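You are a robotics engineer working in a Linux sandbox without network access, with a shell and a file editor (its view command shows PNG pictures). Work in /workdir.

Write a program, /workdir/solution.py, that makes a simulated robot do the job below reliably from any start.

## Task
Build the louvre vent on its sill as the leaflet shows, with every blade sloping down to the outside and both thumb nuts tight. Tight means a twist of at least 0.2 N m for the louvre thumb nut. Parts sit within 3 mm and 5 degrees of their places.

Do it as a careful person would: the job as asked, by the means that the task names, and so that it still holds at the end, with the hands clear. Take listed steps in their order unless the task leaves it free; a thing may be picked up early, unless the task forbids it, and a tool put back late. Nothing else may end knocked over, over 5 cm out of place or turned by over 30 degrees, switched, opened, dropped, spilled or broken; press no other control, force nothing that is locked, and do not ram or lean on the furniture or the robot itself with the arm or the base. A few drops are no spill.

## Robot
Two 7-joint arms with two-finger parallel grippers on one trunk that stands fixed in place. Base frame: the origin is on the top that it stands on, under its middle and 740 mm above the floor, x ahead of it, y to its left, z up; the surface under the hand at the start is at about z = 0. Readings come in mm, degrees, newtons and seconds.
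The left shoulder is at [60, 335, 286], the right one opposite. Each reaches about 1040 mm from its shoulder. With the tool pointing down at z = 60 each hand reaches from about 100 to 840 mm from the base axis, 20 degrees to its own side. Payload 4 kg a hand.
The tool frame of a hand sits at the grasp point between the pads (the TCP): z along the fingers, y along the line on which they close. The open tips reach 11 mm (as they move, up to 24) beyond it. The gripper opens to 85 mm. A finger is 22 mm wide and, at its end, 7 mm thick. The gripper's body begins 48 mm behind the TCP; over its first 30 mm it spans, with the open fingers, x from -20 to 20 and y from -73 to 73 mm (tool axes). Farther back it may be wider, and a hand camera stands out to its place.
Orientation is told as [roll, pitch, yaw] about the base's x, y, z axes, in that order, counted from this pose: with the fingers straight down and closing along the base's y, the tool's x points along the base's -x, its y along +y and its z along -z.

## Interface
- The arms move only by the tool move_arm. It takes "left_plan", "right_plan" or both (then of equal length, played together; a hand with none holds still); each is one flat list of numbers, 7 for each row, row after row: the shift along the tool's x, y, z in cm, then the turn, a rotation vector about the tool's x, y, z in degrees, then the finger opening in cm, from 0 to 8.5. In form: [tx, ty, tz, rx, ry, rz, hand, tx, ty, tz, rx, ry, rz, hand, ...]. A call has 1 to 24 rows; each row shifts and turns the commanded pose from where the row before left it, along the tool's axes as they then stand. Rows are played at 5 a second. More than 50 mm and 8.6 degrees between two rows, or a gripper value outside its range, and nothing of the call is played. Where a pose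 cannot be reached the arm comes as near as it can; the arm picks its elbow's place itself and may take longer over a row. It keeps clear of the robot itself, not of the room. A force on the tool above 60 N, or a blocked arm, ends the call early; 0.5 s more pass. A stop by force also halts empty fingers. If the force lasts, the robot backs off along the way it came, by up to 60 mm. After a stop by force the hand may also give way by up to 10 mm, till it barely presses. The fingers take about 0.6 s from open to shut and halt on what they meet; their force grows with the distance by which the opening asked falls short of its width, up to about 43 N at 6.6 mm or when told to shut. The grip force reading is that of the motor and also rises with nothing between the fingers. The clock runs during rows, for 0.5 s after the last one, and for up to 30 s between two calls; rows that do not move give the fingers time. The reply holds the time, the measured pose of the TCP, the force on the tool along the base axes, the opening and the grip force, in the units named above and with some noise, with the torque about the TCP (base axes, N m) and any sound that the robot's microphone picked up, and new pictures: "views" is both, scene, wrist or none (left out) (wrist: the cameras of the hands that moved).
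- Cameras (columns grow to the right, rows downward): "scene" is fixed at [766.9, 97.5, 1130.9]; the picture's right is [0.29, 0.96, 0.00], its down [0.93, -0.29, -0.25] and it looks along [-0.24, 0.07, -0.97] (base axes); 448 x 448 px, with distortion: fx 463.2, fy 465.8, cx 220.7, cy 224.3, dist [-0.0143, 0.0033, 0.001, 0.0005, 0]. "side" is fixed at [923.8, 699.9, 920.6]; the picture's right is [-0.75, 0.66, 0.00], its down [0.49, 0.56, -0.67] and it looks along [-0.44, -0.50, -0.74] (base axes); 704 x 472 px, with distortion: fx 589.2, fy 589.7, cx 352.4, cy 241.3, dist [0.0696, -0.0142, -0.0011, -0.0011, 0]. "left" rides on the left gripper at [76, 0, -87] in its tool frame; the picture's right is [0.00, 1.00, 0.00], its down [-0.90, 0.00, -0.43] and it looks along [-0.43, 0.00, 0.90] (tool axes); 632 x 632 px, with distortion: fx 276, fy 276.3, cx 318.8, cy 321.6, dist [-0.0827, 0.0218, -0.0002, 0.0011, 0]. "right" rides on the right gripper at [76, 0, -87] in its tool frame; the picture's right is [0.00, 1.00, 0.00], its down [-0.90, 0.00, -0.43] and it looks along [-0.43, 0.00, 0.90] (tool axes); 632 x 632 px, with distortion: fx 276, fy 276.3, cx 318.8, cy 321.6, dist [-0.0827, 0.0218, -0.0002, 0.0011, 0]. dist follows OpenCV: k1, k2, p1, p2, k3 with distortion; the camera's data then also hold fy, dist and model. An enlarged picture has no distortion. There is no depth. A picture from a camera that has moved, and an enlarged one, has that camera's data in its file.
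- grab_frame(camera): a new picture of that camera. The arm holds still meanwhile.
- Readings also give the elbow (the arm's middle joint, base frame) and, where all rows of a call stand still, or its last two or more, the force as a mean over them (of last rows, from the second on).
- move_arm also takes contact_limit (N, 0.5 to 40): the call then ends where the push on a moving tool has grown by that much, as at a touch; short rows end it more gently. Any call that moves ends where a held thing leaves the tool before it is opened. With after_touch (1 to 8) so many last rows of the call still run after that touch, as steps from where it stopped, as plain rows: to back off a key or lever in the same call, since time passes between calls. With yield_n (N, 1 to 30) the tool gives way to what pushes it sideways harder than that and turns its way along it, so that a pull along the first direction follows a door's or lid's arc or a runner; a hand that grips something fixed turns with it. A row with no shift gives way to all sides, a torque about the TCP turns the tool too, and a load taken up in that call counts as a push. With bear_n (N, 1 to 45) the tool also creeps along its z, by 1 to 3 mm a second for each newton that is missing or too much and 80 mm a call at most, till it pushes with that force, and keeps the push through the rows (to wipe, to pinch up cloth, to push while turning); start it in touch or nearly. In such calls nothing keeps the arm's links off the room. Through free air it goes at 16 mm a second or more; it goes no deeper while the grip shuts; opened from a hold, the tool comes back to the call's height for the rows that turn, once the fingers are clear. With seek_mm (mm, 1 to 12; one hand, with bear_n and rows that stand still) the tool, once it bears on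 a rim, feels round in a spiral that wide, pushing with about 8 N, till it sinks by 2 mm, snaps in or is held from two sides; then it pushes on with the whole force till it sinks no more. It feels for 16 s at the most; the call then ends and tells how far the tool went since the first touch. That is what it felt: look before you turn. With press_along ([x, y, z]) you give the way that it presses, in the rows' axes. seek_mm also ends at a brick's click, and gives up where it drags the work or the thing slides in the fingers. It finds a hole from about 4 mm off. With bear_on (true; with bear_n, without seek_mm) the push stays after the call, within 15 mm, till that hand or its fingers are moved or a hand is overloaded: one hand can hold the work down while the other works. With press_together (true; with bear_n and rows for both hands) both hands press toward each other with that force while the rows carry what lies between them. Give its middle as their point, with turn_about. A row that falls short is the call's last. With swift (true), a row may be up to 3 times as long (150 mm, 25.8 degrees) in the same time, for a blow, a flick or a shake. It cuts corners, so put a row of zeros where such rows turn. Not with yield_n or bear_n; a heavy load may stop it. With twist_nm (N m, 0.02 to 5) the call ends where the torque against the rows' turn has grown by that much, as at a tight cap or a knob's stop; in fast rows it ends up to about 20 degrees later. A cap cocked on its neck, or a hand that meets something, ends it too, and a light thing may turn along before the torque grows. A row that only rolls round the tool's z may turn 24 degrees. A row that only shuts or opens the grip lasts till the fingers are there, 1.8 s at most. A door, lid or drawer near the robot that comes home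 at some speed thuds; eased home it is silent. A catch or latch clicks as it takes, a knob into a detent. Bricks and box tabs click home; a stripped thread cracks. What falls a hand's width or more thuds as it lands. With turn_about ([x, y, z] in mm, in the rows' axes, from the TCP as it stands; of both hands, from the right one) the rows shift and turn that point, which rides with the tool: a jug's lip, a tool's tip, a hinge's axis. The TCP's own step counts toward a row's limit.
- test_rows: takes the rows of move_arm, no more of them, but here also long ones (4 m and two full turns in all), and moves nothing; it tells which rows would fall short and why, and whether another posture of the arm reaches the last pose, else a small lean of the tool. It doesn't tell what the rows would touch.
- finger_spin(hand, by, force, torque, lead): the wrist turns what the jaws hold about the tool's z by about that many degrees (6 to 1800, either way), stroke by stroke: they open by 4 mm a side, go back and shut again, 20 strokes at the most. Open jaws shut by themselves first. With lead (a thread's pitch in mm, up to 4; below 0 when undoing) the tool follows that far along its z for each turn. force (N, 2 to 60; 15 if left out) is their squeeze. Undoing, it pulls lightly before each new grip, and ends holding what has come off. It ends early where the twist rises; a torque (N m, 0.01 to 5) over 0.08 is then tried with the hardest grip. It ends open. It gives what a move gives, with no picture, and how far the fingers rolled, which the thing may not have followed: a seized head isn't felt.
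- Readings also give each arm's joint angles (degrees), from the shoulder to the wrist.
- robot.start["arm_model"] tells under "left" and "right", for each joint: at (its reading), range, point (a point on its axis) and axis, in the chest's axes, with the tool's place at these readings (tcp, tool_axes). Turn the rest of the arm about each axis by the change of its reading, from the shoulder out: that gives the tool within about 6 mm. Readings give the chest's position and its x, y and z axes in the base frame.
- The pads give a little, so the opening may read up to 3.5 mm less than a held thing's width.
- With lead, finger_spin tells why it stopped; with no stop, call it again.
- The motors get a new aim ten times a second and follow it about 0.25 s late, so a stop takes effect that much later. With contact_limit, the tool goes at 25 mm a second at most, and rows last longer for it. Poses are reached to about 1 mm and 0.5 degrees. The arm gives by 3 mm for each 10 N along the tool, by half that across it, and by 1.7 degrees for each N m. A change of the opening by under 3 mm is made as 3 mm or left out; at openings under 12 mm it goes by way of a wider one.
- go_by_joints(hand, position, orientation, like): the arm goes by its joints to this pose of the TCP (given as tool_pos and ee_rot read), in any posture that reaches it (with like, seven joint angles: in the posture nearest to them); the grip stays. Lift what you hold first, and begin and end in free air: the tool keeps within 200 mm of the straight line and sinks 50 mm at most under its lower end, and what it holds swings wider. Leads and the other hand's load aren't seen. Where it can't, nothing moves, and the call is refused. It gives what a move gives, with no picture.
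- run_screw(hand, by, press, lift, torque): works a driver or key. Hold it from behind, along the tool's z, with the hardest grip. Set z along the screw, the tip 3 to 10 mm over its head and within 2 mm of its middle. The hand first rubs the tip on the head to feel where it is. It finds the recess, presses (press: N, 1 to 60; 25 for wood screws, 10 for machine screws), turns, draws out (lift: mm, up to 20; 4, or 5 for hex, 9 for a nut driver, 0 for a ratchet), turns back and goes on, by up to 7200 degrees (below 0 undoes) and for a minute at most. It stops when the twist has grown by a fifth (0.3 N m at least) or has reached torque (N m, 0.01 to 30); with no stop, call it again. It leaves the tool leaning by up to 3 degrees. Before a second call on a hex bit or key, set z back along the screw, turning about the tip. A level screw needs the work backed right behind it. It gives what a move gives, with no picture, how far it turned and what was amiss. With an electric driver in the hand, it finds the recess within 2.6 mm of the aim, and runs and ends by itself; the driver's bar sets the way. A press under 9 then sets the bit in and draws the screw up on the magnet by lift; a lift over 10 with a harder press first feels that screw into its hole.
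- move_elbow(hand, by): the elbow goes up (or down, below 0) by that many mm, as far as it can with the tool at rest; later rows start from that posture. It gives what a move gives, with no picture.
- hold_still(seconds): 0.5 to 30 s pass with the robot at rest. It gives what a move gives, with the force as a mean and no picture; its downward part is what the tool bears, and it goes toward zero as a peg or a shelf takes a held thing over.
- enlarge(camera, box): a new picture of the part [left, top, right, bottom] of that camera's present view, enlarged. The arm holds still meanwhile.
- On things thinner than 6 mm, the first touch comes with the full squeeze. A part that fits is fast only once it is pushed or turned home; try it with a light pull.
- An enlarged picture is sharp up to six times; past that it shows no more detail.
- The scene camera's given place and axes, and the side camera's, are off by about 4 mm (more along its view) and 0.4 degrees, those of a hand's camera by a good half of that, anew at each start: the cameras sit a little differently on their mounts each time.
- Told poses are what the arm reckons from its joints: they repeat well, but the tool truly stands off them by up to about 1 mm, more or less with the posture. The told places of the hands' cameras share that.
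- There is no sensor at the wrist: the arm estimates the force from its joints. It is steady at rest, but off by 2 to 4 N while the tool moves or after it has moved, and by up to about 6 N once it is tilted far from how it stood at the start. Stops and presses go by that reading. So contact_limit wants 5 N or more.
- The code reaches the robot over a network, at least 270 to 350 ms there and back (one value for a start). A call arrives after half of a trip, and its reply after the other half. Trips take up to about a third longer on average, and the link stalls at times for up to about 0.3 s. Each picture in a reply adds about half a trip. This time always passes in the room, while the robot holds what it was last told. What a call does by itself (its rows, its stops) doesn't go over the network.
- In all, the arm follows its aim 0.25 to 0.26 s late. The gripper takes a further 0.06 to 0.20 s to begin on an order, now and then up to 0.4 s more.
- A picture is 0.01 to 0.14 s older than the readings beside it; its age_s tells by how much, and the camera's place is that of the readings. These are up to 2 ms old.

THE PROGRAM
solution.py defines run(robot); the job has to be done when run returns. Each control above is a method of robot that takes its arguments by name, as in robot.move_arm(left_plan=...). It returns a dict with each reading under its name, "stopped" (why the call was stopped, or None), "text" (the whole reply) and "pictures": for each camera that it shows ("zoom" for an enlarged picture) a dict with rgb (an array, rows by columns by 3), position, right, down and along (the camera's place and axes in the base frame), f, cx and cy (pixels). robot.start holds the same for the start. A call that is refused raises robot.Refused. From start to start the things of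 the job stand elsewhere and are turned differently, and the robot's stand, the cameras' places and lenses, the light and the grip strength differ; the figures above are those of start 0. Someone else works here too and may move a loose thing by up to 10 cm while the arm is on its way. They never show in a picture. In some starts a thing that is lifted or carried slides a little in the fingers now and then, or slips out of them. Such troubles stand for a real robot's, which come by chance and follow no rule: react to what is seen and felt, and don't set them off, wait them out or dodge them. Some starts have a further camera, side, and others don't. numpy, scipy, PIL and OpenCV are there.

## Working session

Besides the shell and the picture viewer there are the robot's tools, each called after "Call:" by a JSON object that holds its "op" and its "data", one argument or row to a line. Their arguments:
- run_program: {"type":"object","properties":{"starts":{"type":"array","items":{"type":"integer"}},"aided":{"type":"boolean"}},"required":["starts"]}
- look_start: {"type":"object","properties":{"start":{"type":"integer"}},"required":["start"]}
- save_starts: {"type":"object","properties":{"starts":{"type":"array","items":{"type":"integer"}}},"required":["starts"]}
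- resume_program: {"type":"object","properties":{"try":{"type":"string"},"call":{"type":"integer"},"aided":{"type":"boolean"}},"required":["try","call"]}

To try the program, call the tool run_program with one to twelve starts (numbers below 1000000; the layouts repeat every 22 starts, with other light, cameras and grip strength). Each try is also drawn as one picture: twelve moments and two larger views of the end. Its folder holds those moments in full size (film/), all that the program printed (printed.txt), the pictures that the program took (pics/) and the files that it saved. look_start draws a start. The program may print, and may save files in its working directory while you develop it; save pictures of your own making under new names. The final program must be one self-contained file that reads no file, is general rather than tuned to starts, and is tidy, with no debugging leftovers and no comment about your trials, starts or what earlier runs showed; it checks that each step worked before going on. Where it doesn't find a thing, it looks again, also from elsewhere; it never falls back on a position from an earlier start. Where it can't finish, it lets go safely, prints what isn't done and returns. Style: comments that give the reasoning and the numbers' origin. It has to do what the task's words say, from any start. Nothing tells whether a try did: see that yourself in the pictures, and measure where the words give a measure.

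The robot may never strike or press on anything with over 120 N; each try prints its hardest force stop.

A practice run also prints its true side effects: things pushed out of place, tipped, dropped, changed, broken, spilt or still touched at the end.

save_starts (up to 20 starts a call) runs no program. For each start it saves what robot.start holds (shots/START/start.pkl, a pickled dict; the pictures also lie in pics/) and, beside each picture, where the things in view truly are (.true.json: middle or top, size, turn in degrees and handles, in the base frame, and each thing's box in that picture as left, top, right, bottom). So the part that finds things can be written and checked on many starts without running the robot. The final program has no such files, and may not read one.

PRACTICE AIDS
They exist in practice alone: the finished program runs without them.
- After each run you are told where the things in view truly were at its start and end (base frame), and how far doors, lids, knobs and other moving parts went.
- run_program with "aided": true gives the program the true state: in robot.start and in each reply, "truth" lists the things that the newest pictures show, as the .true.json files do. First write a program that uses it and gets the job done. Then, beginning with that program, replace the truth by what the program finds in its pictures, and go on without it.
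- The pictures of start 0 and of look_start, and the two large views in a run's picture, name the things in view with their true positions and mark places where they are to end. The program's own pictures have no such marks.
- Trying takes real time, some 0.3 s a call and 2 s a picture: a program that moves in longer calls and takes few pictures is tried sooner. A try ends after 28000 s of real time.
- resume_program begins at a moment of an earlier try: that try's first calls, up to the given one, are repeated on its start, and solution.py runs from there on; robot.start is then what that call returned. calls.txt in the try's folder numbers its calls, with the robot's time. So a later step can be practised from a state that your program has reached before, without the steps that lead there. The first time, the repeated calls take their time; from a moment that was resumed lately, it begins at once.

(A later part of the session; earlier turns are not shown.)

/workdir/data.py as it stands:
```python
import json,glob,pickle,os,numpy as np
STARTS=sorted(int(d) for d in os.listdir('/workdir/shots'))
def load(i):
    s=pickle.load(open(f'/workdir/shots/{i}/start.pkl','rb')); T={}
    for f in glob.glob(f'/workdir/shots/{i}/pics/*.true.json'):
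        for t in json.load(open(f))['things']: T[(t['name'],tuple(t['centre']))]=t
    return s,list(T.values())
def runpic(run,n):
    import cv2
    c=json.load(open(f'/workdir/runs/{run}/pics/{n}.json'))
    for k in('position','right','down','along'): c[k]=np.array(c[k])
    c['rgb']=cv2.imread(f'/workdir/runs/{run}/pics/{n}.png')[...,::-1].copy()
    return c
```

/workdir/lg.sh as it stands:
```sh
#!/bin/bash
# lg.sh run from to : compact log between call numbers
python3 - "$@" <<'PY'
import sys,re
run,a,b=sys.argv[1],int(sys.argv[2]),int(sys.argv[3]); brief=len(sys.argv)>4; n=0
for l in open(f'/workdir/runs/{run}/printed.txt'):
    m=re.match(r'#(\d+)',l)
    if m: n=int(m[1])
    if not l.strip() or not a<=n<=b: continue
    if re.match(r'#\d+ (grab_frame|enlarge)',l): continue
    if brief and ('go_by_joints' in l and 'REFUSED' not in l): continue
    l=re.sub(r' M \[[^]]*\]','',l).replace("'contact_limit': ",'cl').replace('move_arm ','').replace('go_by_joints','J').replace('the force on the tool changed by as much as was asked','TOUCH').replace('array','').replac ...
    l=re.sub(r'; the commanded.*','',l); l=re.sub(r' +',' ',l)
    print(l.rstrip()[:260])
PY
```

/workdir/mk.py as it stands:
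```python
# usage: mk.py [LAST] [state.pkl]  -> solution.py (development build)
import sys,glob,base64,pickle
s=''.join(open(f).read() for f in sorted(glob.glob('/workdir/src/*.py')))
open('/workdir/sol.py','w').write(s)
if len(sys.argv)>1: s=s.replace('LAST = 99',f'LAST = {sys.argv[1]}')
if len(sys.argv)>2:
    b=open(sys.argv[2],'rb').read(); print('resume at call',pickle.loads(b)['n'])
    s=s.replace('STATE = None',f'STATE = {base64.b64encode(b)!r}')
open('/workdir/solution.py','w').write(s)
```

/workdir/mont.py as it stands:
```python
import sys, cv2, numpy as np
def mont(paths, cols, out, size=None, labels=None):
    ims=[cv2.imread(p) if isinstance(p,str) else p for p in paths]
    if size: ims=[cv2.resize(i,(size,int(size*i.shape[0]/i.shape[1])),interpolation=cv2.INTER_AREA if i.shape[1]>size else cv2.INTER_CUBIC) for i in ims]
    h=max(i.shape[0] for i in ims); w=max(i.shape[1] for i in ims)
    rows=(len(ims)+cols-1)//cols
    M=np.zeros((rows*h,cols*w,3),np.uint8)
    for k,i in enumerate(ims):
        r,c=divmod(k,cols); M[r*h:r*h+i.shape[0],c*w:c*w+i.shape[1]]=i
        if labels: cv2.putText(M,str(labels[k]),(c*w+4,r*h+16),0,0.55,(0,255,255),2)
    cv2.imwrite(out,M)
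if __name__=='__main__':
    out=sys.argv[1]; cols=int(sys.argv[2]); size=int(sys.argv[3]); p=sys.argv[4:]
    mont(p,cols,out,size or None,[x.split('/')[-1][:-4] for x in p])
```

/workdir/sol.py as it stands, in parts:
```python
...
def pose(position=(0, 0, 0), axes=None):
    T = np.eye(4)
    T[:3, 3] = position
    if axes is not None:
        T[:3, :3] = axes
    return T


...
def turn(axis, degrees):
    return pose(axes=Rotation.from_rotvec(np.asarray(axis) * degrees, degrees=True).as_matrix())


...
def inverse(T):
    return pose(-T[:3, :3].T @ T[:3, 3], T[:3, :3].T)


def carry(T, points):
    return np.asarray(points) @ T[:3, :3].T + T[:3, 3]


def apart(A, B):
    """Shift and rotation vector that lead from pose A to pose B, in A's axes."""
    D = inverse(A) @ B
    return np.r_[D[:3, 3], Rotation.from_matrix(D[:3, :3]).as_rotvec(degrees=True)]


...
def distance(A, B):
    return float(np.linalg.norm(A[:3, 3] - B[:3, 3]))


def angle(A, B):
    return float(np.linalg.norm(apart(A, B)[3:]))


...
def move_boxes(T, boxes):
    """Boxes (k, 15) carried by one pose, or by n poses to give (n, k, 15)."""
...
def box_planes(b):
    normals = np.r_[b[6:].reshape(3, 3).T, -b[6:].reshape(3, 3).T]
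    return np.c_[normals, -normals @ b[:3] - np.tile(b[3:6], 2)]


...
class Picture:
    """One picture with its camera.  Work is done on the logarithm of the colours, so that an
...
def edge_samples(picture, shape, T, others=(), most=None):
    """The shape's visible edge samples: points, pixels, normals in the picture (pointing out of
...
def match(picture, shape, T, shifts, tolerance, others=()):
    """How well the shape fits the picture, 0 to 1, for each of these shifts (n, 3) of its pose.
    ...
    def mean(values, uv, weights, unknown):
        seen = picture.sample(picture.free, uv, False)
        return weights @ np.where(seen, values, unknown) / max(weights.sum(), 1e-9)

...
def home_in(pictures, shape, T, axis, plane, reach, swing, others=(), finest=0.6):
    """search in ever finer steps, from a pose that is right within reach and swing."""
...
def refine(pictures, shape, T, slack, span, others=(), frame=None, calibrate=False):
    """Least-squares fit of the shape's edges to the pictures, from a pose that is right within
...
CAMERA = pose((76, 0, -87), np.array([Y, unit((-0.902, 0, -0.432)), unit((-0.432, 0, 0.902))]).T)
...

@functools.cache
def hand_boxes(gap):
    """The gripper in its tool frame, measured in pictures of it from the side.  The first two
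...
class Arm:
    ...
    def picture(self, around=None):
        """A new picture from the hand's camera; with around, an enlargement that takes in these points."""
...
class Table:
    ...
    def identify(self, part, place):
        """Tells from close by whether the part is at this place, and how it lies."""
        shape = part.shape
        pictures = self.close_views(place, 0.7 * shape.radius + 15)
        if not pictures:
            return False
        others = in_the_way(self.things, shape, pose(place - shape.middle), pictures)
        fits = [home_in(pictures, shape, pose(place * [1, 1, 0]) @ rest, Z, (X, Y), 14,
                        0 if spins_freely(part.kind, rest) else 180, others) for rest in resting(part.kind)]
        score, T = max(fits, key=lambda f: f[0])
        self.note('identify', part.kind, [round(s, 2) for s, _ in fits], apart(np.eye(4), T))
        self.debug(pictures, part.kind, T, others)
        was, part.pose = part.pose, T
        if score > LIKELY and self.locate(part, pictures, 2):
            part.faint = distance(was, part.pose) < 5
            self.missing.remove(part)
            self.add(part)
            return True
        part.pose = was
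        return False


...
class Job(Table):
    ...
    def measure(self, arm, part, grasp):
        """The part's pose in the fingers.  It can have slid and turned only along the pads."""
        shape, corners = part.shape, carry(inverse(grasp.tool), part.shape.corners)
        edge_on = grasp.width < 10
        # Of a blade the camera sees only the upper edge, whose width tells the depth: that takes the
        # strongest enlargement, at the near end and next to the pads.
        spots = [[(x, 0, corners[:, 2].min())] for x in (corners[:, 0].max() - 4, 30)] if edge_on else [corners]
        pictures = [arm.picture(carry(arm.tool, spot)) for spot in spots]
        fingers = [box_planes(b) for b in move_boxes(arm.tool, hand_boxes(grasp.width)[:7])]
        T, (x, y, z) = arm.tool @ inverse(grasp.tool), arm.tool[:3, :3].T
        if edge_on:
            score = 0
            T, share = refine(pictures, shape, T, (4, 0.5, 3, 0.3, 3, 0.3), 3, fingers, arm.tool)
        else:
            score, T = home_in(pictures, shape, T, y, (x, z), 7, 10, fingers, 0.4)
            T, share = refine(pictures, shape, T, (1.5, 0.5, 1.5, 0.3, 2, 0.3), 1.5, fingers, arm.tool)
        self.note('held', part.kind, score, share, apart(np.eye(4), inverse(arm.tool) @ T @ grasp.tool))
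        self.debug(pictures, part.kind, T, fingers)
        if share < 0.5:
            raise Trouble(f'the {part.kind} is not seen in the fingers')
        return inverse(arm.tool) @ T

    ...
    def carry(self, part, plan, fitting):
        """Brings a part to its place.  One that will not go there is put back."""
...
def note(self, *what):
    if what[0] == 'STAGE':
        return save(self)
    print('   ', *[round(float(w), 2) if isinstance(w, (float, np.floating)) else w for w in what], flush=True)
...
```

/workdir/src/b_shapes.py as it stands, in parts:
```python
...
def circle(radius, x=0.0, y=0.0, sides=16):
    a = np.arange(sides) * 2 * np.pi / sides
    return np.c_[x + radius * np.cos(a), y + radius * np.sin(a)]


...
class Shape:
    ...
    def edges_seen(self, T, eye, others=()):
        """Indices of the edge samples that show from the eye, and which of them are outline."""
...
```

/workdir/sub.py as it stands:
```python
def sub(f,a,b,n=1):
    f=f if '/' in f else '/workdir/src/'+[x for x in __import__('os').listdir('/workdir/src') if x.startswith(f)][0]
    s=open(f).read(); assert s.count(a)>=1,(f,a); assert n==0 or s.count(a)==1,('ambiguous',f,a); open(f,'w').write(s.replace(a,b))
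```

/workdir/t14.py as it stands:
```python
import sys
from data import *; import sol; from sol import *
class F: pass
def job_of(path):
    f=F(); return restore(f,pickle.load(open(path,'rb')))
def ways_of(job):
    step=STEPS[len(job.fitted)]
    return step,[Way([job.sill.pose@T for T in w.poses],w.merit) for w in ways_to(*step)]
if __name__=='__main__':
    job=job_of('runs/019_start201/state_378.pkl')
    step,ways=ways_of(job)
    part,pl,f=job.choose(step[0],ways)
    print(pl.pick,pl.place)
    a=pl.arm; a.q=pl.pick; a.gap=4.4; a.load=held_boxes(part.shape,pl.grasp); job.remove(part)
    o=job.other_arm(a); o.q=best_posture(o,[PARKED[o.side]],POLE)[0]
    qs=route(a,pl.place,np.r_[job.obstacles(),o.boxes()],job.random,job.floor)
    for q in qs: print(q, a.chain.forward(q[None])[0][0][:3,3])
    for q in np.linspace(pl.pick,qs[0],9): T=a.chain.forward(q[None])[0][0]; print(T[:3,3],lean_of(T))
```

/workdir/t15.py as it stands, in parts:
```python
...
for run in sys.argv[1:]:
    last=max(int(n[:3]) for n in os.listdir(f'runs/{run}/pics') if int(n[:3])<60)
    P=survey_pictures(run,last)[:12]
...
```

View /workdir/v/n1.jpg

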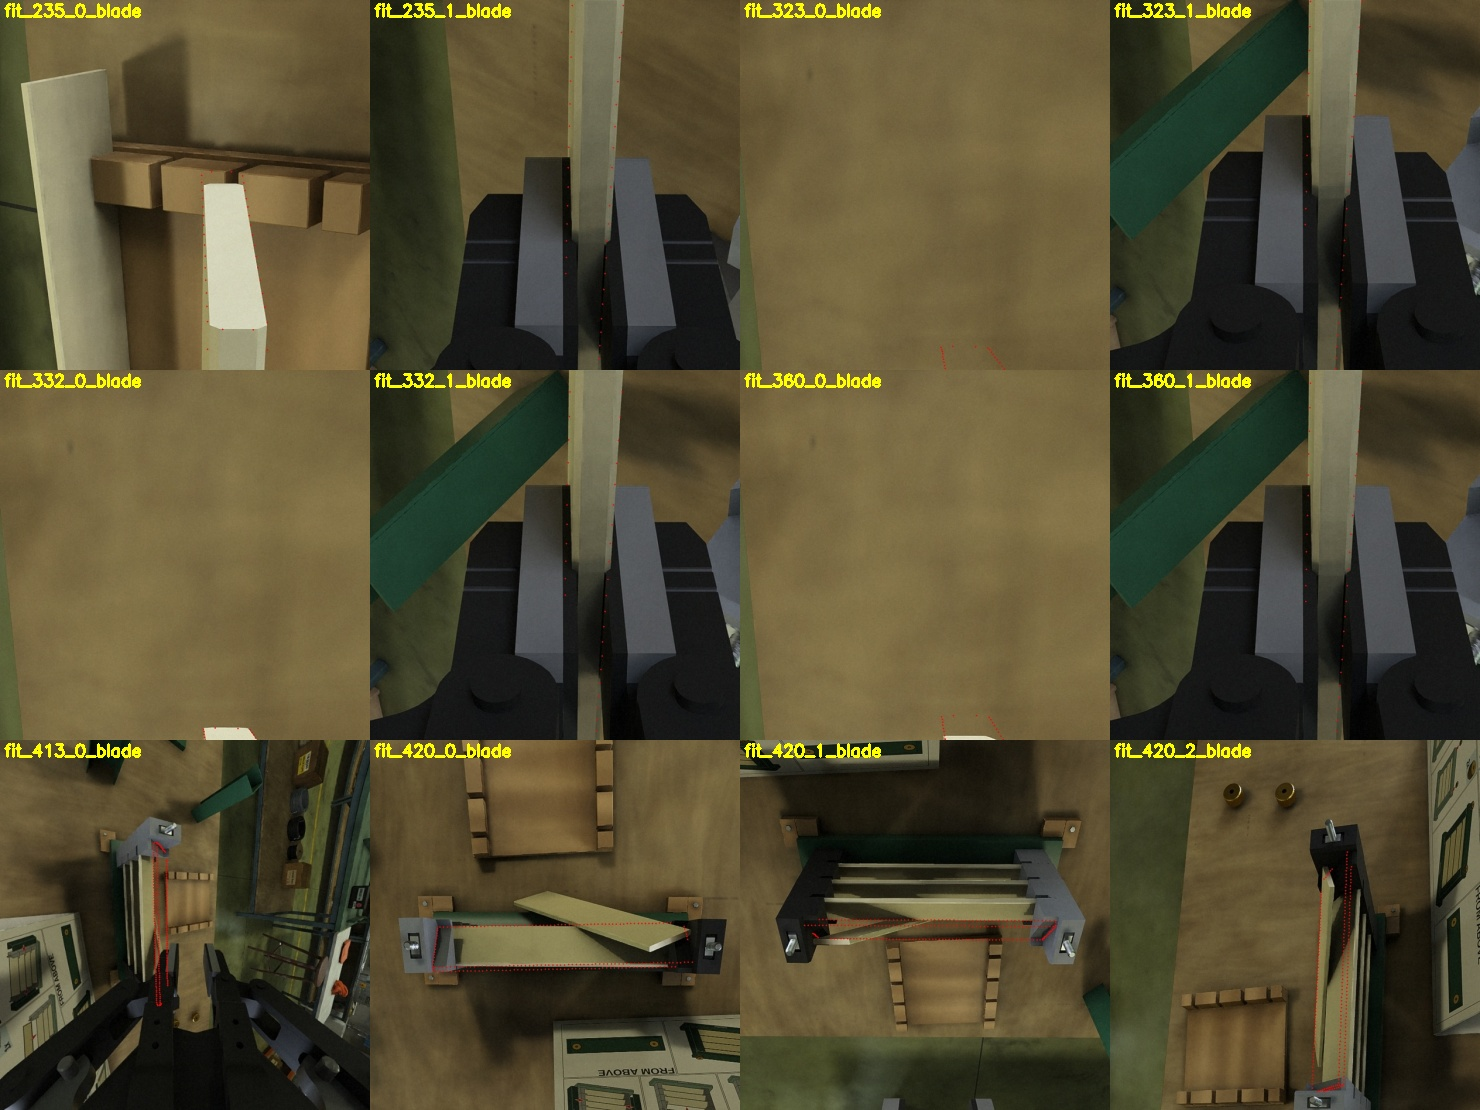

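```bash
cd /workdir && ./lg.sh 021_start254 384 414 b | cut -c1-190; R=runs/021_start254; python3 mont.py v/n1.jpg 4 370 $R/fit_397_0_blade.jpg $R/fit_397_1_blade.jpg $R/fit_406_0_blade.jpg $R/fit_406_1_blade.jpg; grep "PLAN ('blade" runs/021*/printed.txt | cut -c1-140
```

```text
#384 1371s left {cl14} [565.0,199.9,259.7] [0.1,-16.7,-86.9] F [1.6,1.8,-1.4] gap 20.8 0.1
setback: the blade did not get to its place
=== fitted 11 at call 384
=== fitted 11 at call 384
 PLAN ('blade',0,3) blade True left 0.37 lean 15.0 37.7 [566.44 196.07 30.5 ]
 locate blade 0.86 1.0 [-0.35 0.29 0. -0. -0. 0. ]
#388 1392s left {cl14} [565.1,200.0,111.5] [0.0,14.8,93.1] F [0.3,2.2,-1.0] gap 20.8 0.0
 locate blade 0.7 0.92 [-4.54 0.13 0. 0. -0. -0.04]
#390 1396s left {cl14} [565.1,194.2,57.4] [-0.1,14.8,92.7] F [1.0,0.4,-3.0] gap 20.8 0.1
#391 1397s left {} [565.2,194.2,57.5] [-0.1,14.8,92.7] F [1.3,0.7,-2.6] gap 4.5 29.8
#392 1407s left {cl14} [564.2,193.5,283.3] [-0.1,14.8,92.6] F [2.0,0.8,-4.0] gap 4.5 29.5
 frame 0.87 [ 0.49 -0.15 0.27 0.04 0.03 0.1 ]
 held blade 0 0.9 [ 1.26 0.42 -2.7 -0.04 1.03 0.11]
#398 1418s left {cl14} [338.5,166.0,223.6] [35.6,11.4,-81.8] F [1.5,0.5,-2.5] gap 4.5 30.5
#399 1420s left {cl8} [339.0,165.0,213.8] [35.8,10.9,-81.9] F [1.7,0.6,-2.6] gap 4.5 29.7 stopped in row 6 (left hand): TOUCH
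#400 1425s left {cl8} [339.8,167.8,197.3] [35.8,11.1,-81.2] F [2.3,4.4,-0.2] gap 4.5 29.2 stopped in row 16 (left hand): TOUCH
blade: it does not get down to its ledges
#401 1427s left {cl14} [337.9,164.6,223.2] [35.7,12.0,-82.5] F [2.2,3.0,-1.9] gap 4.5 29.8
#402 1430s left {cl14} [337.9,164.2,273.6] [36.0,12.8,-81.9] F [0.1,2.4,-1.9] gap 4.5 29.1
 frame 0.89 [-0.34 0.1 -0.01 0.06 0.02 0.02]
 held blade 0 1.0 [ 0.59 0.47 -1.24 -0.03 0.37 0.05]
#407 1436s left {cl14} [337.1,165.9,224.6] [35.9,11.8,-81.5] F [1.8,2.7,-2.9] gap 4.5 29.6
#408 1439s left {cl8} [338.0,163.9,191.3] [36.0,11.1,-81.6] F [0.1,2.3,1.1] gap 4.5 30.2
#409 1441s left {cl8} [338.8,163.7,185.4] [36.1,10.8,-81.1] F [3.0,2.7,5.7] gap 4.8 29.6
 at seat [ 1.59 1.79 -0. 0.45 -0.63 0.92]
#410 1443s left {} [338.9,164.2,185.5] [36.1,10.5,-81.1] F [1.3,3.3,-1.0] gap 20.8 0.1
#411 1445s left {cl14} [322.5,156.8,210.3] [36.2,10.7,-81.1] F [-1.4,-0.4,-1.9] gap 20.8 0.1
#412 1448s left {cl14} [322.3,156.8,268.1] [36.2,10.7,-81.1] F [-0.6,1.2,-1.7] gap 20.8 0.0
 frame 0.87 [-0.62 0.23 -0.31 0.03 0.06 0.04]
 seated blade 0.21 0.56 [-3.84 -0.24 -1.88 3.53 1.85 0.62]
setback: the blade is not seen in its place
=== fitted 11 at call 413
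runs/021_start244/printed.txt:    PLAN ('blade', 0, 0) blade True left 0.64 lean 0.0 35.0 [379.96 -54.97  30.5 ]
runs/021_start244/printed.txt:    PLAN ('blade', 0, 1) blade True left 0.64 lean 0.0 35.0 [403.62 -29.38  30.5 ]
runs/021_start244/printed.txt:    PLAN ('blade', 0, 2) blade True left 0.64 lean 0.0 35.0 [428.4   -2.99  30.5 ]
runs/021_start244/printed.txt:    PLAN ('blade', 0, 3) blade True left 0.68 lean 0.0 35.0 [451.15  21.7   30.5 ]
runs/021_start248/printed.txt:    PLAN ('blade', 0, 0) blade True right 0.46 lean 0.0 25.0 [312.01  17.97  30.5 ]
runs/021_start248/printed.txt:    PLAN ('blade', 0, 1) blade True right 0.46 lean 0.0 25.0 [339.33  -3.75  30.5 ]
runs/021_start248/printed.txt:    PLAN ('blade', 0, 2) blade True right 0.47 lean 0.0 25.0 [365.92 -25.92  30.5 ]
runs/021_start248/printed.txt:    PLAN ('blade', 0, 3) blade True right 0.5 lean 0.0 25.0 [393.62 -48.15  30.5 ]
runs/021_start249/printed.txt:    PLAN ('blade', 0, 0) blade True right 0.46 lean 0.0 25.0 [291.01  10.59  30.5 ]
runs/021_start249/printed.txt:    PLAN ('blade', 0, 0) blade True right 0.46 lean 0.0 25.0 [322.09  -4.86  30.5 ]
runs/021_start249/printed.txt:    PLAN ('blade', 0, 1) blade True right 0.46 lean 0.0 25.0 [353.84 -20.8   30.5 ]
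runs/021_start249/printed.txt:    PLAN ('blade', 0, 2) blade True right 0.5 lean 0.0 25.0 [385.02 -36.92  30.5 ]
runs/021_start254/printed.txt:    PLAN ('blade', 0, 0) blade True right 0.37 lean 0.0 35.0 [462.22 189.33  30.5 ]
runs/021_start254/printed.txt:    PLAN ('blade', 0, 1) blade True right 0.34 lean 15.0 37.7 [497.21 190.86  30.5 ]
runs/021_start254/printed.txt:    PLAN ('blade', 0, 2) blade True left 0.25 lean 15.0 37.7 [532.67 192.31  30.5 ]
runs/021_start254/printed.txt:    PLAN ('blade', 0, 3) blade True left 0.38 lean 15.0 37.7 [567.14 193.96  30.5 ]
runs/021_start254/printed.txt:    PLAN ('blade', 0, 3) blade True left 0.38 lean 15.0 37.7 [566.59 194.18  30.5 ]
runs/021_start254/printed.txt:    PLAN ('blade', 0, 3) blade True left 0.37 lean 15.0 37.7 [566.44 196.07  30.5 ]
runs/021_start257/printed.txt:    PLAN ('blade', 0, 0) blade True left 0.65 lean 0.0 35.0 [419.42 -79.36  30.5 ]
runs/021_start257/printed.txt:    PLAN ('blade', 0, 1) blade True left 0.65 lean 0.0 35.0 [444.51 -55.06  30.5 ]
runs/021_start257/printed.txt:    PLAN ('blade', 0, 2) blade True left 0.65 lean 0.0 35.0 [469.63 -30.77  30.5 ]
runs/021_start257/printed.txt:    PLAN ('blade', 0, 3) blade True left 0.68 lean 0.0 35.0 [495.45  -6.    30.5 ]
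runs/021_start262/printed.txt:    PLAN ('blade', 0, 0) blade True left 0.65 lean 0.0 35.0 [399.98 -19.72  30.5 ]
runs/021_start262/printed.txt:    PLAN ('blade', 0, 1) blade True left 0.65 lean 0.0 35.0 [420.39   8.87  30.5 ]
runs/021_start262/printed.txt:    PLAN ('blade', 0, 2) blade True left 0.65 lean 0.0 35.0 [440.37  37.17  30.5 ]
runs/021_start262/printed.txt:    PLAN ('blade', 0, 3) blade True left 0.69 lean 0.0 35.0 [460.5   65.64  30.5 ]
```

View /workdir/v/n1.jpg

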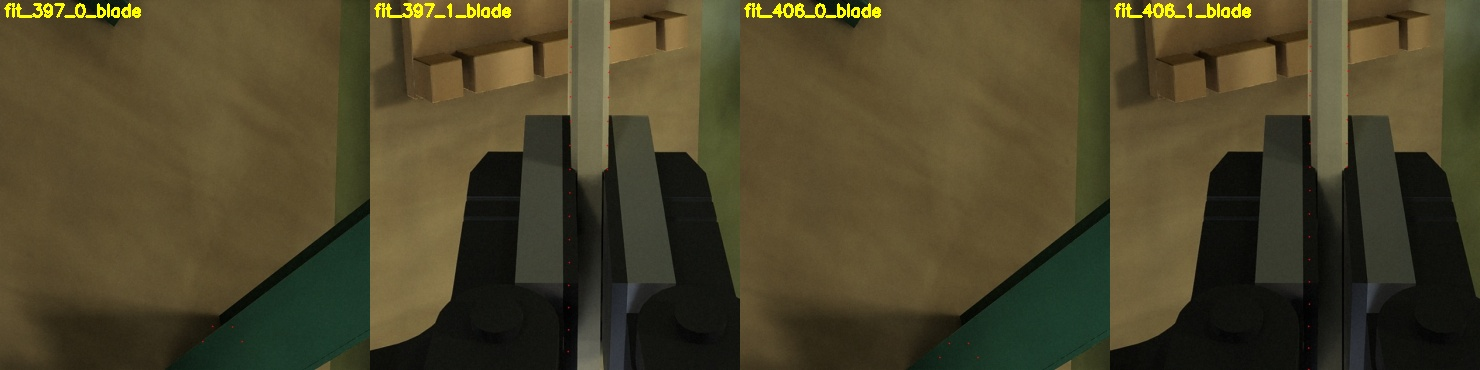

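```bash
cd /workdir && cat > t18.py <<'EOF'
from t14 import *
from mont import mont
import os,re
def pics_by_call(run):
    """my call number -> picture name"""
    calls=[int(m[1]) for l in open(f'runs/{run}/printed.txt') if (m:=re.match(r'#(\d+) (grab_frame|enlarge)',l))]
    names=sorted((f[:-4] for f in os.listdir(f'runs/{run}/pics') if f.endswith('.png') and not f.startswith('000')),key=lambda n:int(n.split('_')[0]))
    assert len(calls)==len(names),(len(calls),len(names))
    return dict(zip(calls,names))
def draw(p,sh,T,others=(),col=(0,0,255),im=None):
    im=p.rgb[...,::-1].copy() if im is None else im
    for u,v in edge_samples(p,sh,T,others)[1]:
        if abs(u)<3000 and abs(v)<3000: cv2.circle(im,(int(round(u)),int(round(v))),1,col,-1)
    return im
def pic(run,job,n,armname=None):
    name=pics_by_call(run)[n]
    if armname is None:
        for l in open(f'runs/{run}/printed.txt'):
            if l.startswith(f'#{n} '): armname=l.split()[2]
    arm=job.arms[armname=='right']
    return Picture(runpic(run,name),arm.wood,arm.fix)
if __name__=='__main__':
    run='021_start254'; job=job_of(f'runs/{run}/state_384.pkl')
    b=[t for t in job.loose if t.kind=='blade'][0]
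    ims=[]
    for n in (387,389):
        p=pic(run,job,n); 
        s,T=home_in([p],b.shape,b.pose,Z,(X,Y),4,2); print(s,apart(b.pose,T))
        print([round(float(x),2) for x in match(p,b.shape,b.pose,np.outer(np.arange(-6,7),b.pose[:3,0]),0.5)])
        ims.append(draw(p,b.shape,b.pose))
    mont(ims,2,'v/n1.jpg',700)
EOF
python3 t18.py
```

```text
0.8577520747527827 [-1.84  0.1   0.    0.    0.    0.  ]
[0.82, 0.82, 0.83, 0.84, 0.85, 0.85, 0.86, 0.85, 0.85, 0.84, 0.83, 0.83, 0.83]
0.8647144199794388 [0.63 0.63 0.   0.   0.   0.  ]
[0.77, 0.78, 0.79, 0.79, 0.79, 0.81, 0.81, 0.81, 0.81, 0.8, 0.79, 0.79, 0.78]
```

View /workdir/v/n1.jpg

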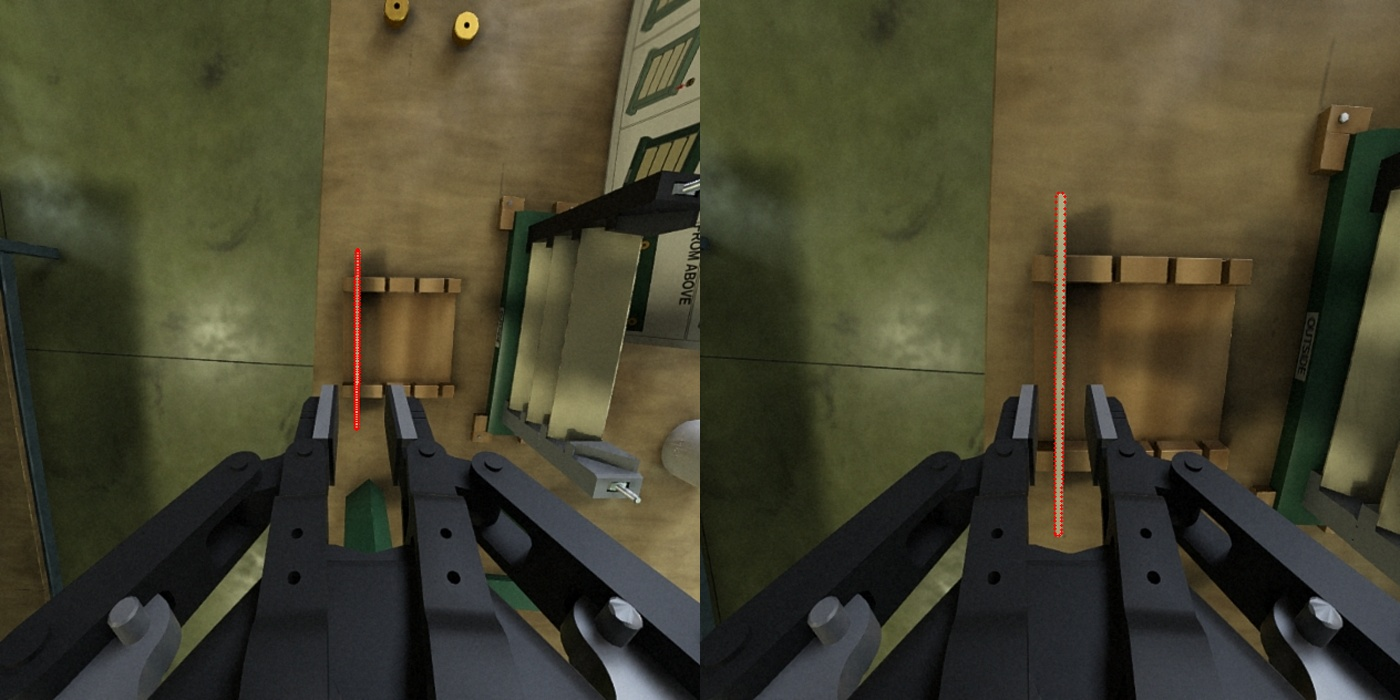

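```bash
cd /workdir && grep -n "held.*holder" runs/021_start244/printed.txt | cut -c1-120; grep -B3 "held black holder 0.3" runs/021_start244/printed.txt | grep enlarge; grep -n "slipped\|hunt" runs/021_start249/printed.txt | head -5 | cut -c1-200; grep -B12 -m1 "hunt blade" runs/021_start249/printed.txt | cut -c1-150
```

```text
83:    held grey holder 0.54 0.98 [ 0.44  0.31 -0.83 -0.06  0.2   0.  ]
115:    held black holder 0.55 0.96 [ 0.2   0.48 -0.1  -0.07  0.   -0.03]
139:    held black holder 0.62 0.95 [ 0.28  0.46 -0.22 -0.01  3.81 -0.06]
198:    held grey holder 0.6 1.0 [ 0.13  0.33 -0.44  0.12 -0.36 -0.01]
228:    held black holder 0.52 1.0 [-0.68  0.67 -0.92  0.16 -0.08 -0.09]
287:    held grey holder 0.52 0.96 [ 0.57  0.21 -0.48  0.06  0.11 -0.15]
316:    held black holder 0.34 0.87 [-2.01  0.56 -1.7  -0.02 12.54  0.01]
332:    held black holder 0.31 0.96 [-1.28  0.31 -1.07 -0.    4.14  0.07]
394:    held grey holder 0.49 0.98 [ 0.09  0.33 -1.18  0.29  0.49 -0.36]
422:    held black holder 0.58 0.98 [-0.12  0.19 -0.65 -0.06 -0.15  0.08]
#213 enlarge right
#226 enlarge right
74:    hunt channel [(0.59, array([ 54., -93.,  80.])), (0.11, array([ 133., -364.,   80.])), (0.09, array([ 331., -346.,   16.]))]
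155:setback: it slipped out of the right hand
165:    hunt blade [(0.21, array([ 412., -141.,    2.])), (0.13, array([  72., -145.,    2.]))]
203:    hunt blade [(0.17, array([  20., -440.,    2.])), (0.14, array([ 438., -229.,    2.]))]
474:    hunt blade [(0.24, array([ 411., -141.,    2.])), (0.08, array([   6., -187.,    2.]))]
#102 360s move_arm right {'contact_limit': 14} [289.7, 10.2, 139.6] [0.0, 0.0, -116.9] F [-1.9, -0.2, 0.1] M [0.13, -0.33, 0.2] gap 0.0 25.6 stopped i
#103 362s move_arm right {} [289.7, 10.1, 139.7] [0.0, -0.1, -116.9] F [-1.9, 0.0, 0.1] M [0.09, -0.32, 0.18] gap 20.8 0.1 
setback: it slipped out of the right hand
=== fitted 2 at call 103
#104 368s move_arm right {'contact_limit': 14} [289.6, 9.3, 282.5] [0.0, 0.0, -116.9] F [0.5, 0.6, -1.2] M [-0.06, 0.08, 0.19] gap 20.8 0.1 
#105 370s go_by_joints right {'dq': 3} [245.7, -33.3, 283.6] [0.3, 8.0, -134.8] F [1.7, 0.2, 0.4] M [0.1, 0.22, 0.14] gap 20.8 0.1 
#106 grab_frame right
#107 377s go_by_joints right {'dq': 2} [222.7, 10.8, 282.7] [0.1, -20.1, 0.0] F [1.6, -0.2, 1.4] M [0.16, 0.15, 0.12] gap 20.8 0.0 
#108 grab_frame right
#109 383s go_by_joints right {'dq': 2} [275.2, -25.4, 262.1] [0.5, -2.1, -135.6] F [1.6, 0.2, 0.4] M [-0.18, 0.21, 0.19] gap 20.8 0.1 
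#110 390s go_by_joints right {'dq': 2} [355.8, -38.6, 278.2] [14.4, -16.2, 89.1] F [-0.7, -1.6, -1.0] M [0.31, 0.0, -0.03] gap 20.8 0.2 
#111 grab_frame right
    hunt blade [(0.21, array([ 412., -141.,    2.])), (0.13, array([  72., -145.,    2.]))]
```

```bash
cd /workdir && cat > t19.py <<'EOF'
from t18 import *
run='021_start249'; job=job_of(f'runs/{run}/state_103.pkl')
ims=[cv2.imread(f'runs/021_start244/fit_{n}_0_holder.jpg') for n in (213,226)]+[cv2.imread(sorted(glob.glob('runs/021_start244/fit_*_0_holder.jpg'))[2])]
ims+=[pic(run,job,n).rgb[...,::-1].copy() for n in (106,108,111)]
mont(ims,3,'v/n1.jpg',490)
EOF
python3 t19.py
```

```text
(no output)
```

View /workdir/v/n1.jpg

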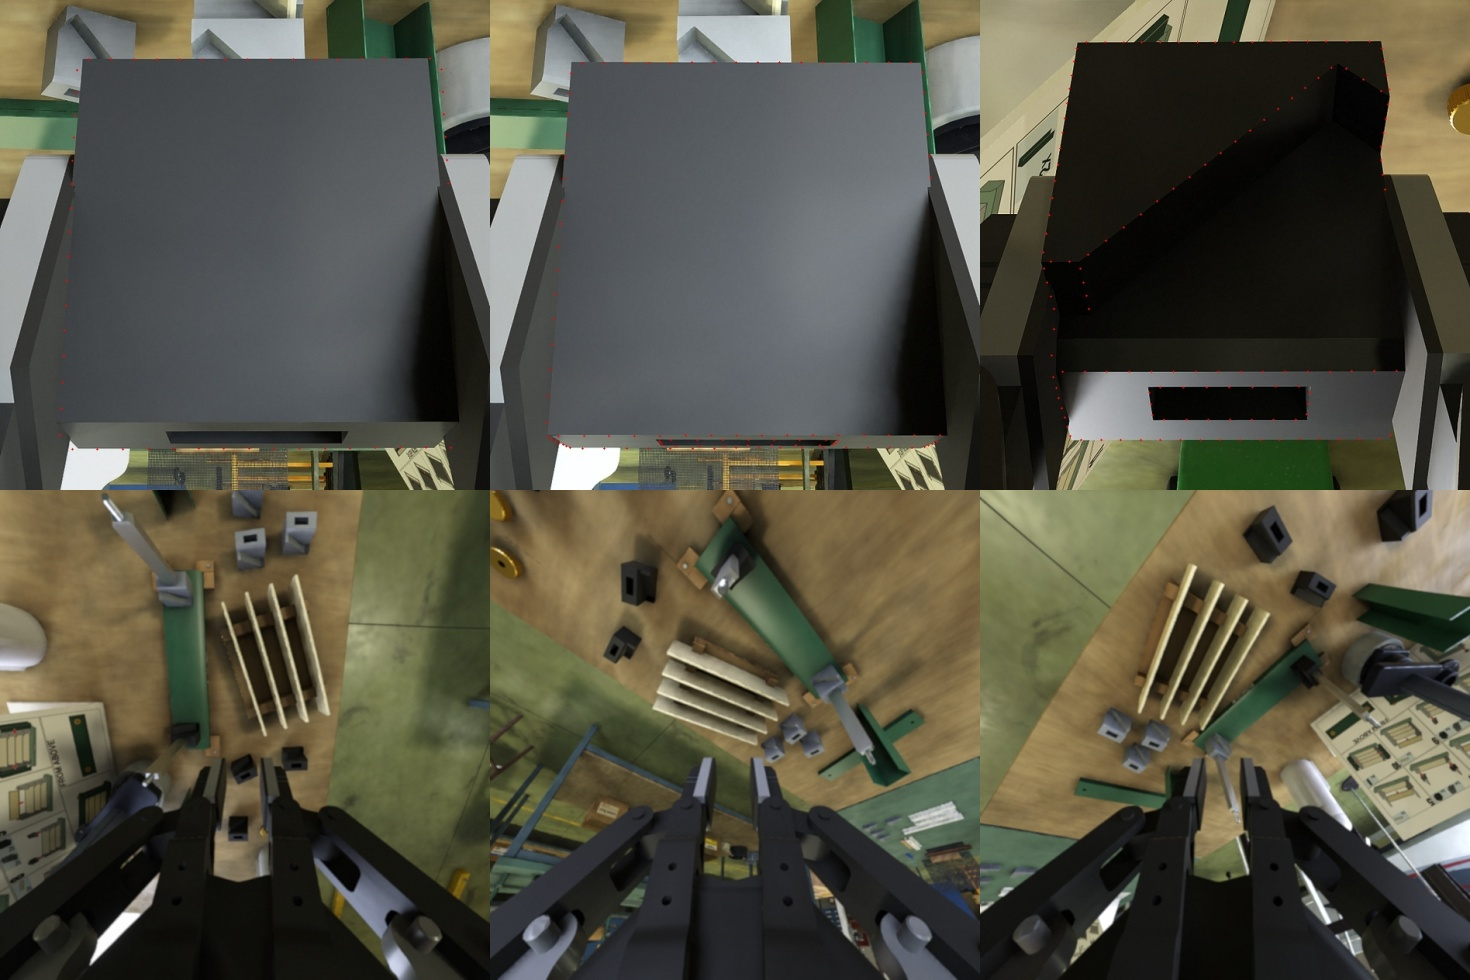

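```bash
cd /workdir && cp -r src src_bak_0730 && python3 - <<'EOF'
from sub import sub
sub('c_','''    """The shape's visible edge samples: points, pixels, normals in the picture (pointing out of
    the shape where they are outline), whether they are outline, and their indices."""
    index, outline = shape.edges_seen(T, picture.eye, others)
    if most and len(index) > most:
        keep = np.linspace(0, len(index) - 1, most).astype(int)
        index, outline = index[keep], outline[keep]
    points''','''    """The shape's visible edge samples: points, pixels, normals in the picture (pointing out of
    the shape where they are outline), whether they are outline, and how much each counts."""
    index, outline = shape.edges_seen(T, picture.eye, others)
    points''')
sub('c_','''    return points, uv, normals, outline, index
''','''    weights = shape.length[index] * np.where(shape.rim[index], 1.5, np.where(outline, 1.0, 0.6))
    # The edges across a long part are short, but they alone tell where it is lengthwise.
    spread = (normals.T * weights) @ normals / max(weights.sum(), 1e-9) + 0.01 * np.eye(2)
    weights *= np.sqrt((normals @ np.linalg.inv(spread) * normals).sum(1))
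    if most and len(index) > most:
        keep = np.searchsorted(np.cumsum(weights) / weights.sum(), (np.arange(most) + 0.5) / most)
        return points[keep], uv[keep], normals[keep], outline[keep], np.ones(most)
    return points, uv, normals, outline, weights
''')
sub('c_','''    points, uv, normals, outline, index = edge_samples(picture, shape, T, others, 160)''','''    points, uv, normals, outline, weights = edge_samples(picture, shape, T, others, 160)''')
sub('c_','''    weights = shape.length[index] * np.where(shape.rim[index], 1.5, np.where(outline, 1.0, 0.6))
    edges = mean(''','''    edges = mean(''')
sub('c_','''            points, uv, normals, outline, index = edge_samples(picture, shape, T, others)
''','''            points, uv, normals, _, worth = edge_samples(picture, shape, T, others)
''')
sub('c_','''            points, uv, normals, index = points[keep], uv[keep], normals[keep], index[keep]''','''            points, uv, normals, worth = points[keep], uv[keep], normals[keep], worth[keep]''')
sub('c_','''            # A picture's errors are not independent: it counts as 40 points at the most.
            worth = np.where(outline[keep] | shape.rim[index], 1.0, 0.6) * min(1, 40 / len(points))
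''','''            # A picture's errors are not independent: it counts as 35 points at the most.
            worth *= min(len(points), 35) / worth.sum()
''')
EOF
python3 mk.py; python3 t18.py; cat t13.py t16.py
```

```text
0.8321283459415846 [0. 0. 0. 0. 0. 0.]
[0.74, 0.75, 0.76, 0.77, 0.79, 0.81, 0.83, 0.8, 0.8, 0.78, 0.75, 0.75, 0.75]
0.8472218587576076 [0.63 0.63 0.   0.   0.   0.  ]
[0.7, 0.71, 0.72, 0.72, 0.72, 0.77, 0.79, 0.78, 0.76, 0.74, 0.72, 0.72, 0.71]
import sys,glob,re
from data import *; from sol import *
from t5 import Fake
def survey_pictures(run,last=999):
    names=sorted(os.path.basename(f)[:-4] for f in glob.glob(f'runs/{run}/pics/*.png'))
    names=[n for n in names if 0<int(n[:3])<=last]
    wood={}; P=[]
    for n in names:
        cam=n[4:]
        if cam not in('left','right'): continue
        p=Picture(runpic(run,n),wood.get(cam)); wood.setdefault(cam,p.wood); p.name=n; p.cam=cam
        tool=p.told@inverse(CAMERA)
        for b in move_boxes(tool,hand_boxes(85)[:7]): p.cover(box_corners(b))
        for b in np.r_[BASES,POLE[1:],[box((-20,20),(-20,20),(z,z+100)) for z in range(0,800,100)]]: p.cover(box_corners(b))
        P.append(p)
    return P
if __name__=='__main__':
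    P=survey_pictures('019_start220',38)
    ims=[]
    for p in P[:4]:
        print(p.name,p.wood)
        ims+= [p.rgb[...,::-1].astype(np.uint8), np.dstack([p.paint('cream')*255]*3).astype(np.uint8)]
    im=np.vstack([np.hstack(ims[0::2]),np.hstack(ims[1::2])]); cv2.imwrite('v/a.png',cv2.resize(im,None,fx=0.58,fy=0.58,interpolation=cv2.INTER_AREA))
from t13 import *
import resource,time
def mem(s): print(s,resource.getrusage(0).ru_maxrss//1024,'MB',round(time.process_time(),1),'s',flush=True)
mem('import')
for run in sys.argv[1:]:
    P=survey_pictures(run,60)[:12]; mem('pics')
    f=detect(P[:4],'sill',(350,0),550,1); print([(round(s,2),apart(np.eye(4),T)[[0,1,5]].round(1)) for s,T in f]); S=f[0][1]; things=[Thing('sill',S)]; mem('sill')
    for cam in('left','right'):
        Q=[p for p in P if p.cam==cam]
        T = home_in(Q, SHAPES['sill'], S, Z, (X, Y), 9, 2, finest=1.5)[1]
        T, share = refine(Q, SHAPES['sill'], T, (5, 5, 0.5, 0, 0, 2), 8, calibrate=True); print(share,apart(np.eye(4),T),apart(Q[0].told,Q[0].frame))
    mem('cal')
    f=find_leaflet(P); print(f[0][0],apart(np.eye(4),f[0][1])); things.append(Thing('leaflet',f[0][1])); mem('leaflet')
    for kind,n in [('rack',1),*KIT.items()]:
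        f=detect(P,kind,(350,0,0),560,n+1,things=things); print(kind,[(round(s,2),*apart(np.eye(4),T)[[0,1,5]].round().astype(int).tolist()) for s,T in f])
        things+=[Thing(kind,T) for s,T in f[:n]]
    mem('parts')
```

```bash
cd /workdir && python3 - <<'EOF'
from sub import sub
sub('g_','''        shape, corners = part.shape, carry(inverse(grasp.tool), part.shape.corners)
        edge_on = grasp.width < 10
        # Of a blade the camera sees only the upper edge, whose width tells the depth: that takes the
        # strongest enlargement, at the near end and next to the pads.
        spots = [[(x, 0, corners[:, 2].min())] for x in (corners[:, 0].max() - 4, 30)] if edge_on else [corners]
        pictures = [arm.picture(carry(arm.tool, spot)) for spot in spots]
        fingers = [box_planes(b) for b in move_boxes(arm.tool, hand_boxes(grasp.width)[:7])]
        T, (x, y, z) = arm.tool @ inverse(grasp.tool), arm.tool[:3, :3].T
        if edge_on:
            score = 0
            T, share = refine(pictures, shape, T, (4, 0.5, 3, 0.3, 3, 0.3), 3, fingers, arm.tool)
        else:
            score, T = home_in(pictures, shape, T, y, (x, z), 7, 10, fingers, 0.4)
            T, share = refine(pictures, shape, T, (1.5, 0.5, 1.5, 0.3, 2, 0.3), 1.5, fingers, arm.tool)
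        self.note('held', part.kind, score, share, apart(np.eye(4), inverse(arm.tool) @ T @ grasp.tool))
''','''        shape = part.shape
        spots = edge_marks(grasp)[:, None] if edge_on(grasp) else [carry(inverse(grasp.tool), shape.corners)]
        pictures = [arm.picture(carry(arm.tool, spot)) for spot in spots]
        fingers = [box_planes(b) for b in move_boxes(arm.tool, hand_boxes(grasp.width)[:7])]
        x, y, z = arm.tool[:3, :3].T
        fits = []
        for degrees in (0,) if edge_on(grasp) else (0, -5, 5, -10, 10):
            T = arm.tool @ turn(Y, degrees) @ inverse(grasp.tool)
            if edge_on(grasp):
                T, share = refine(pictures, shape, T, (3, 0.5, 2, 0.3, 3, 0.3), 4, fingers, arm.tool)
            else:
                T = home_in(pictures, shape, T, y, (x, z), 7, 2.5, fingers, 0.4)[1]
                T, share = refine(pictures, shape, T, (1.5, 0.5, 1.5, 0.3, 2, 0.3), 1.5, fingers, arm.tool)
            # Of poses that fit about as well, the one that calls for the least slide is the likeliest.
            fits.append((share - angle(arm.tool, T @ grasp.tool) / 200 - distance(arm.tool, T @ grasp.tool) / 200, T))
        share, T = max(fits, key=lambda f: f[0])
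        self.note('held', part.kind, share, apart(np.eye(4), inverse(arm.tool) @ T @ grasp.tool))
''')
sub('e_','''@functools.cache
def grasps_of(''','''def edge_on(grasp):
    """Whether this is a blade held by its faces, of which the hand's camera sees only one edge."""
    return grasp.width < 10


def edge_marks(grasp):
    """The places on that edge that tell how the blade sits, in the tool frame: the corner that is
    farthest to the camera's side, and a point next to the pads."""
    corners = carry(inverse(grasp.tool), [(x, 0, z) for x in (-101, 101) for z in (0, 45)])
    sight = corners - CAMERA[:3, 3]
    corner = corners[np.argmax(sight[:, 0] / sight[:, 2])]
    top = carry(inverse(grasp.tool), [(grasp.tool[0, 3] + 30 * np.sign(grasp.tool[0, 0]), 0, 45)])[0]
    return np.array([corner, top])


@functools.cache
def grasps_of(''')
EOF
python3 mk.py; python3 - <<'EOF'
from sol import *
for g in grasps_of('blade',True):
    if edge_on(g) and g.tool[0,0]>0:
        m=edge_marks(g); c=carry(inverse(CAMERA),m); print(round(g.merit,2),g.tool[:3,3].round(),round(np.degrees(np.arcsin(g.tool[0,2]))),m.round()[:,[0,2]].ravel(),np.degrees(np.arctan2(c[:,1],c[:,2])).round(),c[:,2].round())
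EOF
```

```text
1.0 [ 0.  0. 49.] 0 [101.   4.  30.   4.] [-41.   1.] [ 72. 102.]
0.9 [-4.  0. 49.] 15 [100.  31.  28.  12.] [-37.   0.] [ 96. 110.]
0.9 [ 4.  0. 49.] -15 [ 95. -21.  30.  -4.] [-42.   3.] [51. 95.]
0.8 [-7.  0. 48.] 30 [92. 56. 25. 17.] [-32.   1.] [122. 116.]
0.8 [ 7.  0. 48.] -30 [105.  -6.  27. -13.] [-45.   8.] [61. 88.]
0.83 [-25.   0.  49.] 0 [126.   4.  30.   4.] [-54.   1.] [ 61. 102.]
0.73 [-29.   0.  49.] 15 [124.  37.  28.  12.] [-47.   0.] [ 91. 110.]
0.73 [-21.   0.  49.] -15 [119. -28.  30.  -4.] [-62.   3.] [35. 95.]
0.63 [-32.   0.  48.] 30 [114.  69.  25.  17.] [-39.   1.] [124. 116.]
0.63 [-18.   0.  48.] -30 [104. -57.  27. -13.] [-69.   8.] [15. 88.]
0.83 [25.  0. 49.] 0 [76. 49. 30.  4.] [-26.   1.] [123. 102.]
0.73 [21.  0. 49.] 15 [76. 24. 28. 12.] [-26.   0.] [101. 110.]
0.73 [29.  0. 49.] -15 [82. 29. 30. -4.] [-29.   3.] [101.  95.]
0.63 [18.  0. 48.] 30 [71. 44. 25. 17.] [-23.   1.] [120. 116.]
0.63 [32.  0. 48.] -30 [ 83.   7.  27. -13.] [-30.   8.] [81. 88.]
0.67 [-50.   0.  49.] 0 [151.   4.  30.   4.] [-65.   1.] [ 50. 102.]
0.57 [-54.   0.  49.] 15 [148.  44.  28.  12.] [-55.   0.] [ 87. 110.]
0.57 [-46.   0.  49.] -15 [143. -34.  30.  -4.] [-78.   3.] [18. 95.]
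0.47 [-57.   0.  48.] 30 [136.  81.  25.  17.] [-45.   1.] [126. 116.]
0.47 [-43.   0.  48.] -30 [126. -70.  27. -13.] [-96.   8.] [-6. 88.]
0.67 [50.  0. 49.] 0 [51. 49. 30.  4.] [-15.   1.] [134. 102.]
0.57 [46.  0. 49.] 15 [52. 18. 28. 12.] [-13.   0.] [105. 110.]
0.57 [54.  0. 49.] -15 [58. 35. 30. -4.] [-17.   3.] [118.  95.]
0.47 [43.  0. 48.] 30 [49. 31. 25. 17.] [-13.   1.] [118. 116.]
0.47 [57.  0. 48.] -30 [ 62.  19.  27. -13.] [-18.   8.] [102.  88.]
```

```bash
cd /workdir && cat t9.py | head -60
```

```text
import sys,time
from data import *; from sol import *
from t5 import Fake
np.set_printoptions(precision=0,suppress=True,linewidth=170)
fixed=pickle.load(open('fixed.pkl','rb'))
fixed[6]['sill']=shift(228,88)@turn(Z,45); fixed[7]['leaflet']=fixed[6]['leaflet']
def world(i):
    s,Tr=load(i); S=fixed[i]['sill']; parts=[]
    for t in Tr:
        c=t['centre']; T=shift(c[0],c[1])@turn(Z,t['yaw']); n=t['name']
        if 'holder' in n:
            side=np.sign(carry(inverse(S),c)[0]); parts.append(Thing('grey holder' if side>0 else 'black holder',T@shift(5.5*side)))
        elif 'blade' in n: parts.append(Thing('blade',T@shift(z=8)))
        elif 'channel' in n: parts.append(Thing('channel',T))
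        elif 'head' in n: parts.append(Thing('head',T))
        elif 'nut' in n: parts.append(Thing('nut',T))
    bl=[p for p in parts if p.kind=='blade']
    R=pose(np.mean([b.pose[:3,3] for b in bl],0)*[1,1,0],bl[0].pose[:3,:3])
    return s,S,parts,[Thing('sill',S),Thing('leaflet',fixed[i]['leaflet']),Thing('rack',R)]

def make_job(i):
    s,S,parts,fx=world(i); job=Job(Fake(s)); job.things=fx+parts; job.loose=list(parts); job.sill=fx[0]; job.floor=CEILING
    hull = ConvexHull([t.middle()[:2] for t in job.things]).equations
    grid = np.array(list(itertools.product(range(0, 900, 20), range(-600, 600, 20), [0.0])))
    job.spots = grid[(grid[:, :2] @ hull[:, :2].T + hull[:, 2]).max(1) < 0]
    return job
if __name__=='__main__':
  for i in map(int,sys.argv[1:]):
    job=make_job(i); out=[]; t0=time.time(); n=0
    while len(job.fitted)<16 and n<30:
        step=STEPS[len(job.fitted)]; n+=1
        ways=[Way([job.sill.pose@T for T in w.poses],w.merit) for w in ways_to(*step)]
        try: part,pl,f=job.choose(step[0],ways)
        except Trouble as e:
            out.append(step[0][:5]+':XXXX'); c=[t for t in job.loose if t.kind==step[0]]
            if not c: break
            job.accept(c[0]); continue
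        out.append(f'{"" if f else "RELAY-"}{part.kind[:3]}:{pl.arm.name[0]}{pl.merit:.2f}/{lean_of(pl.way.poses[-1]@pl.grasp.tool):.0f}')
        if f: job.accept(part)
        else: part.pose=pl.way.poses[-1]
    print(i,' '.join(out),round(time.time()-t0),flush=True)
```

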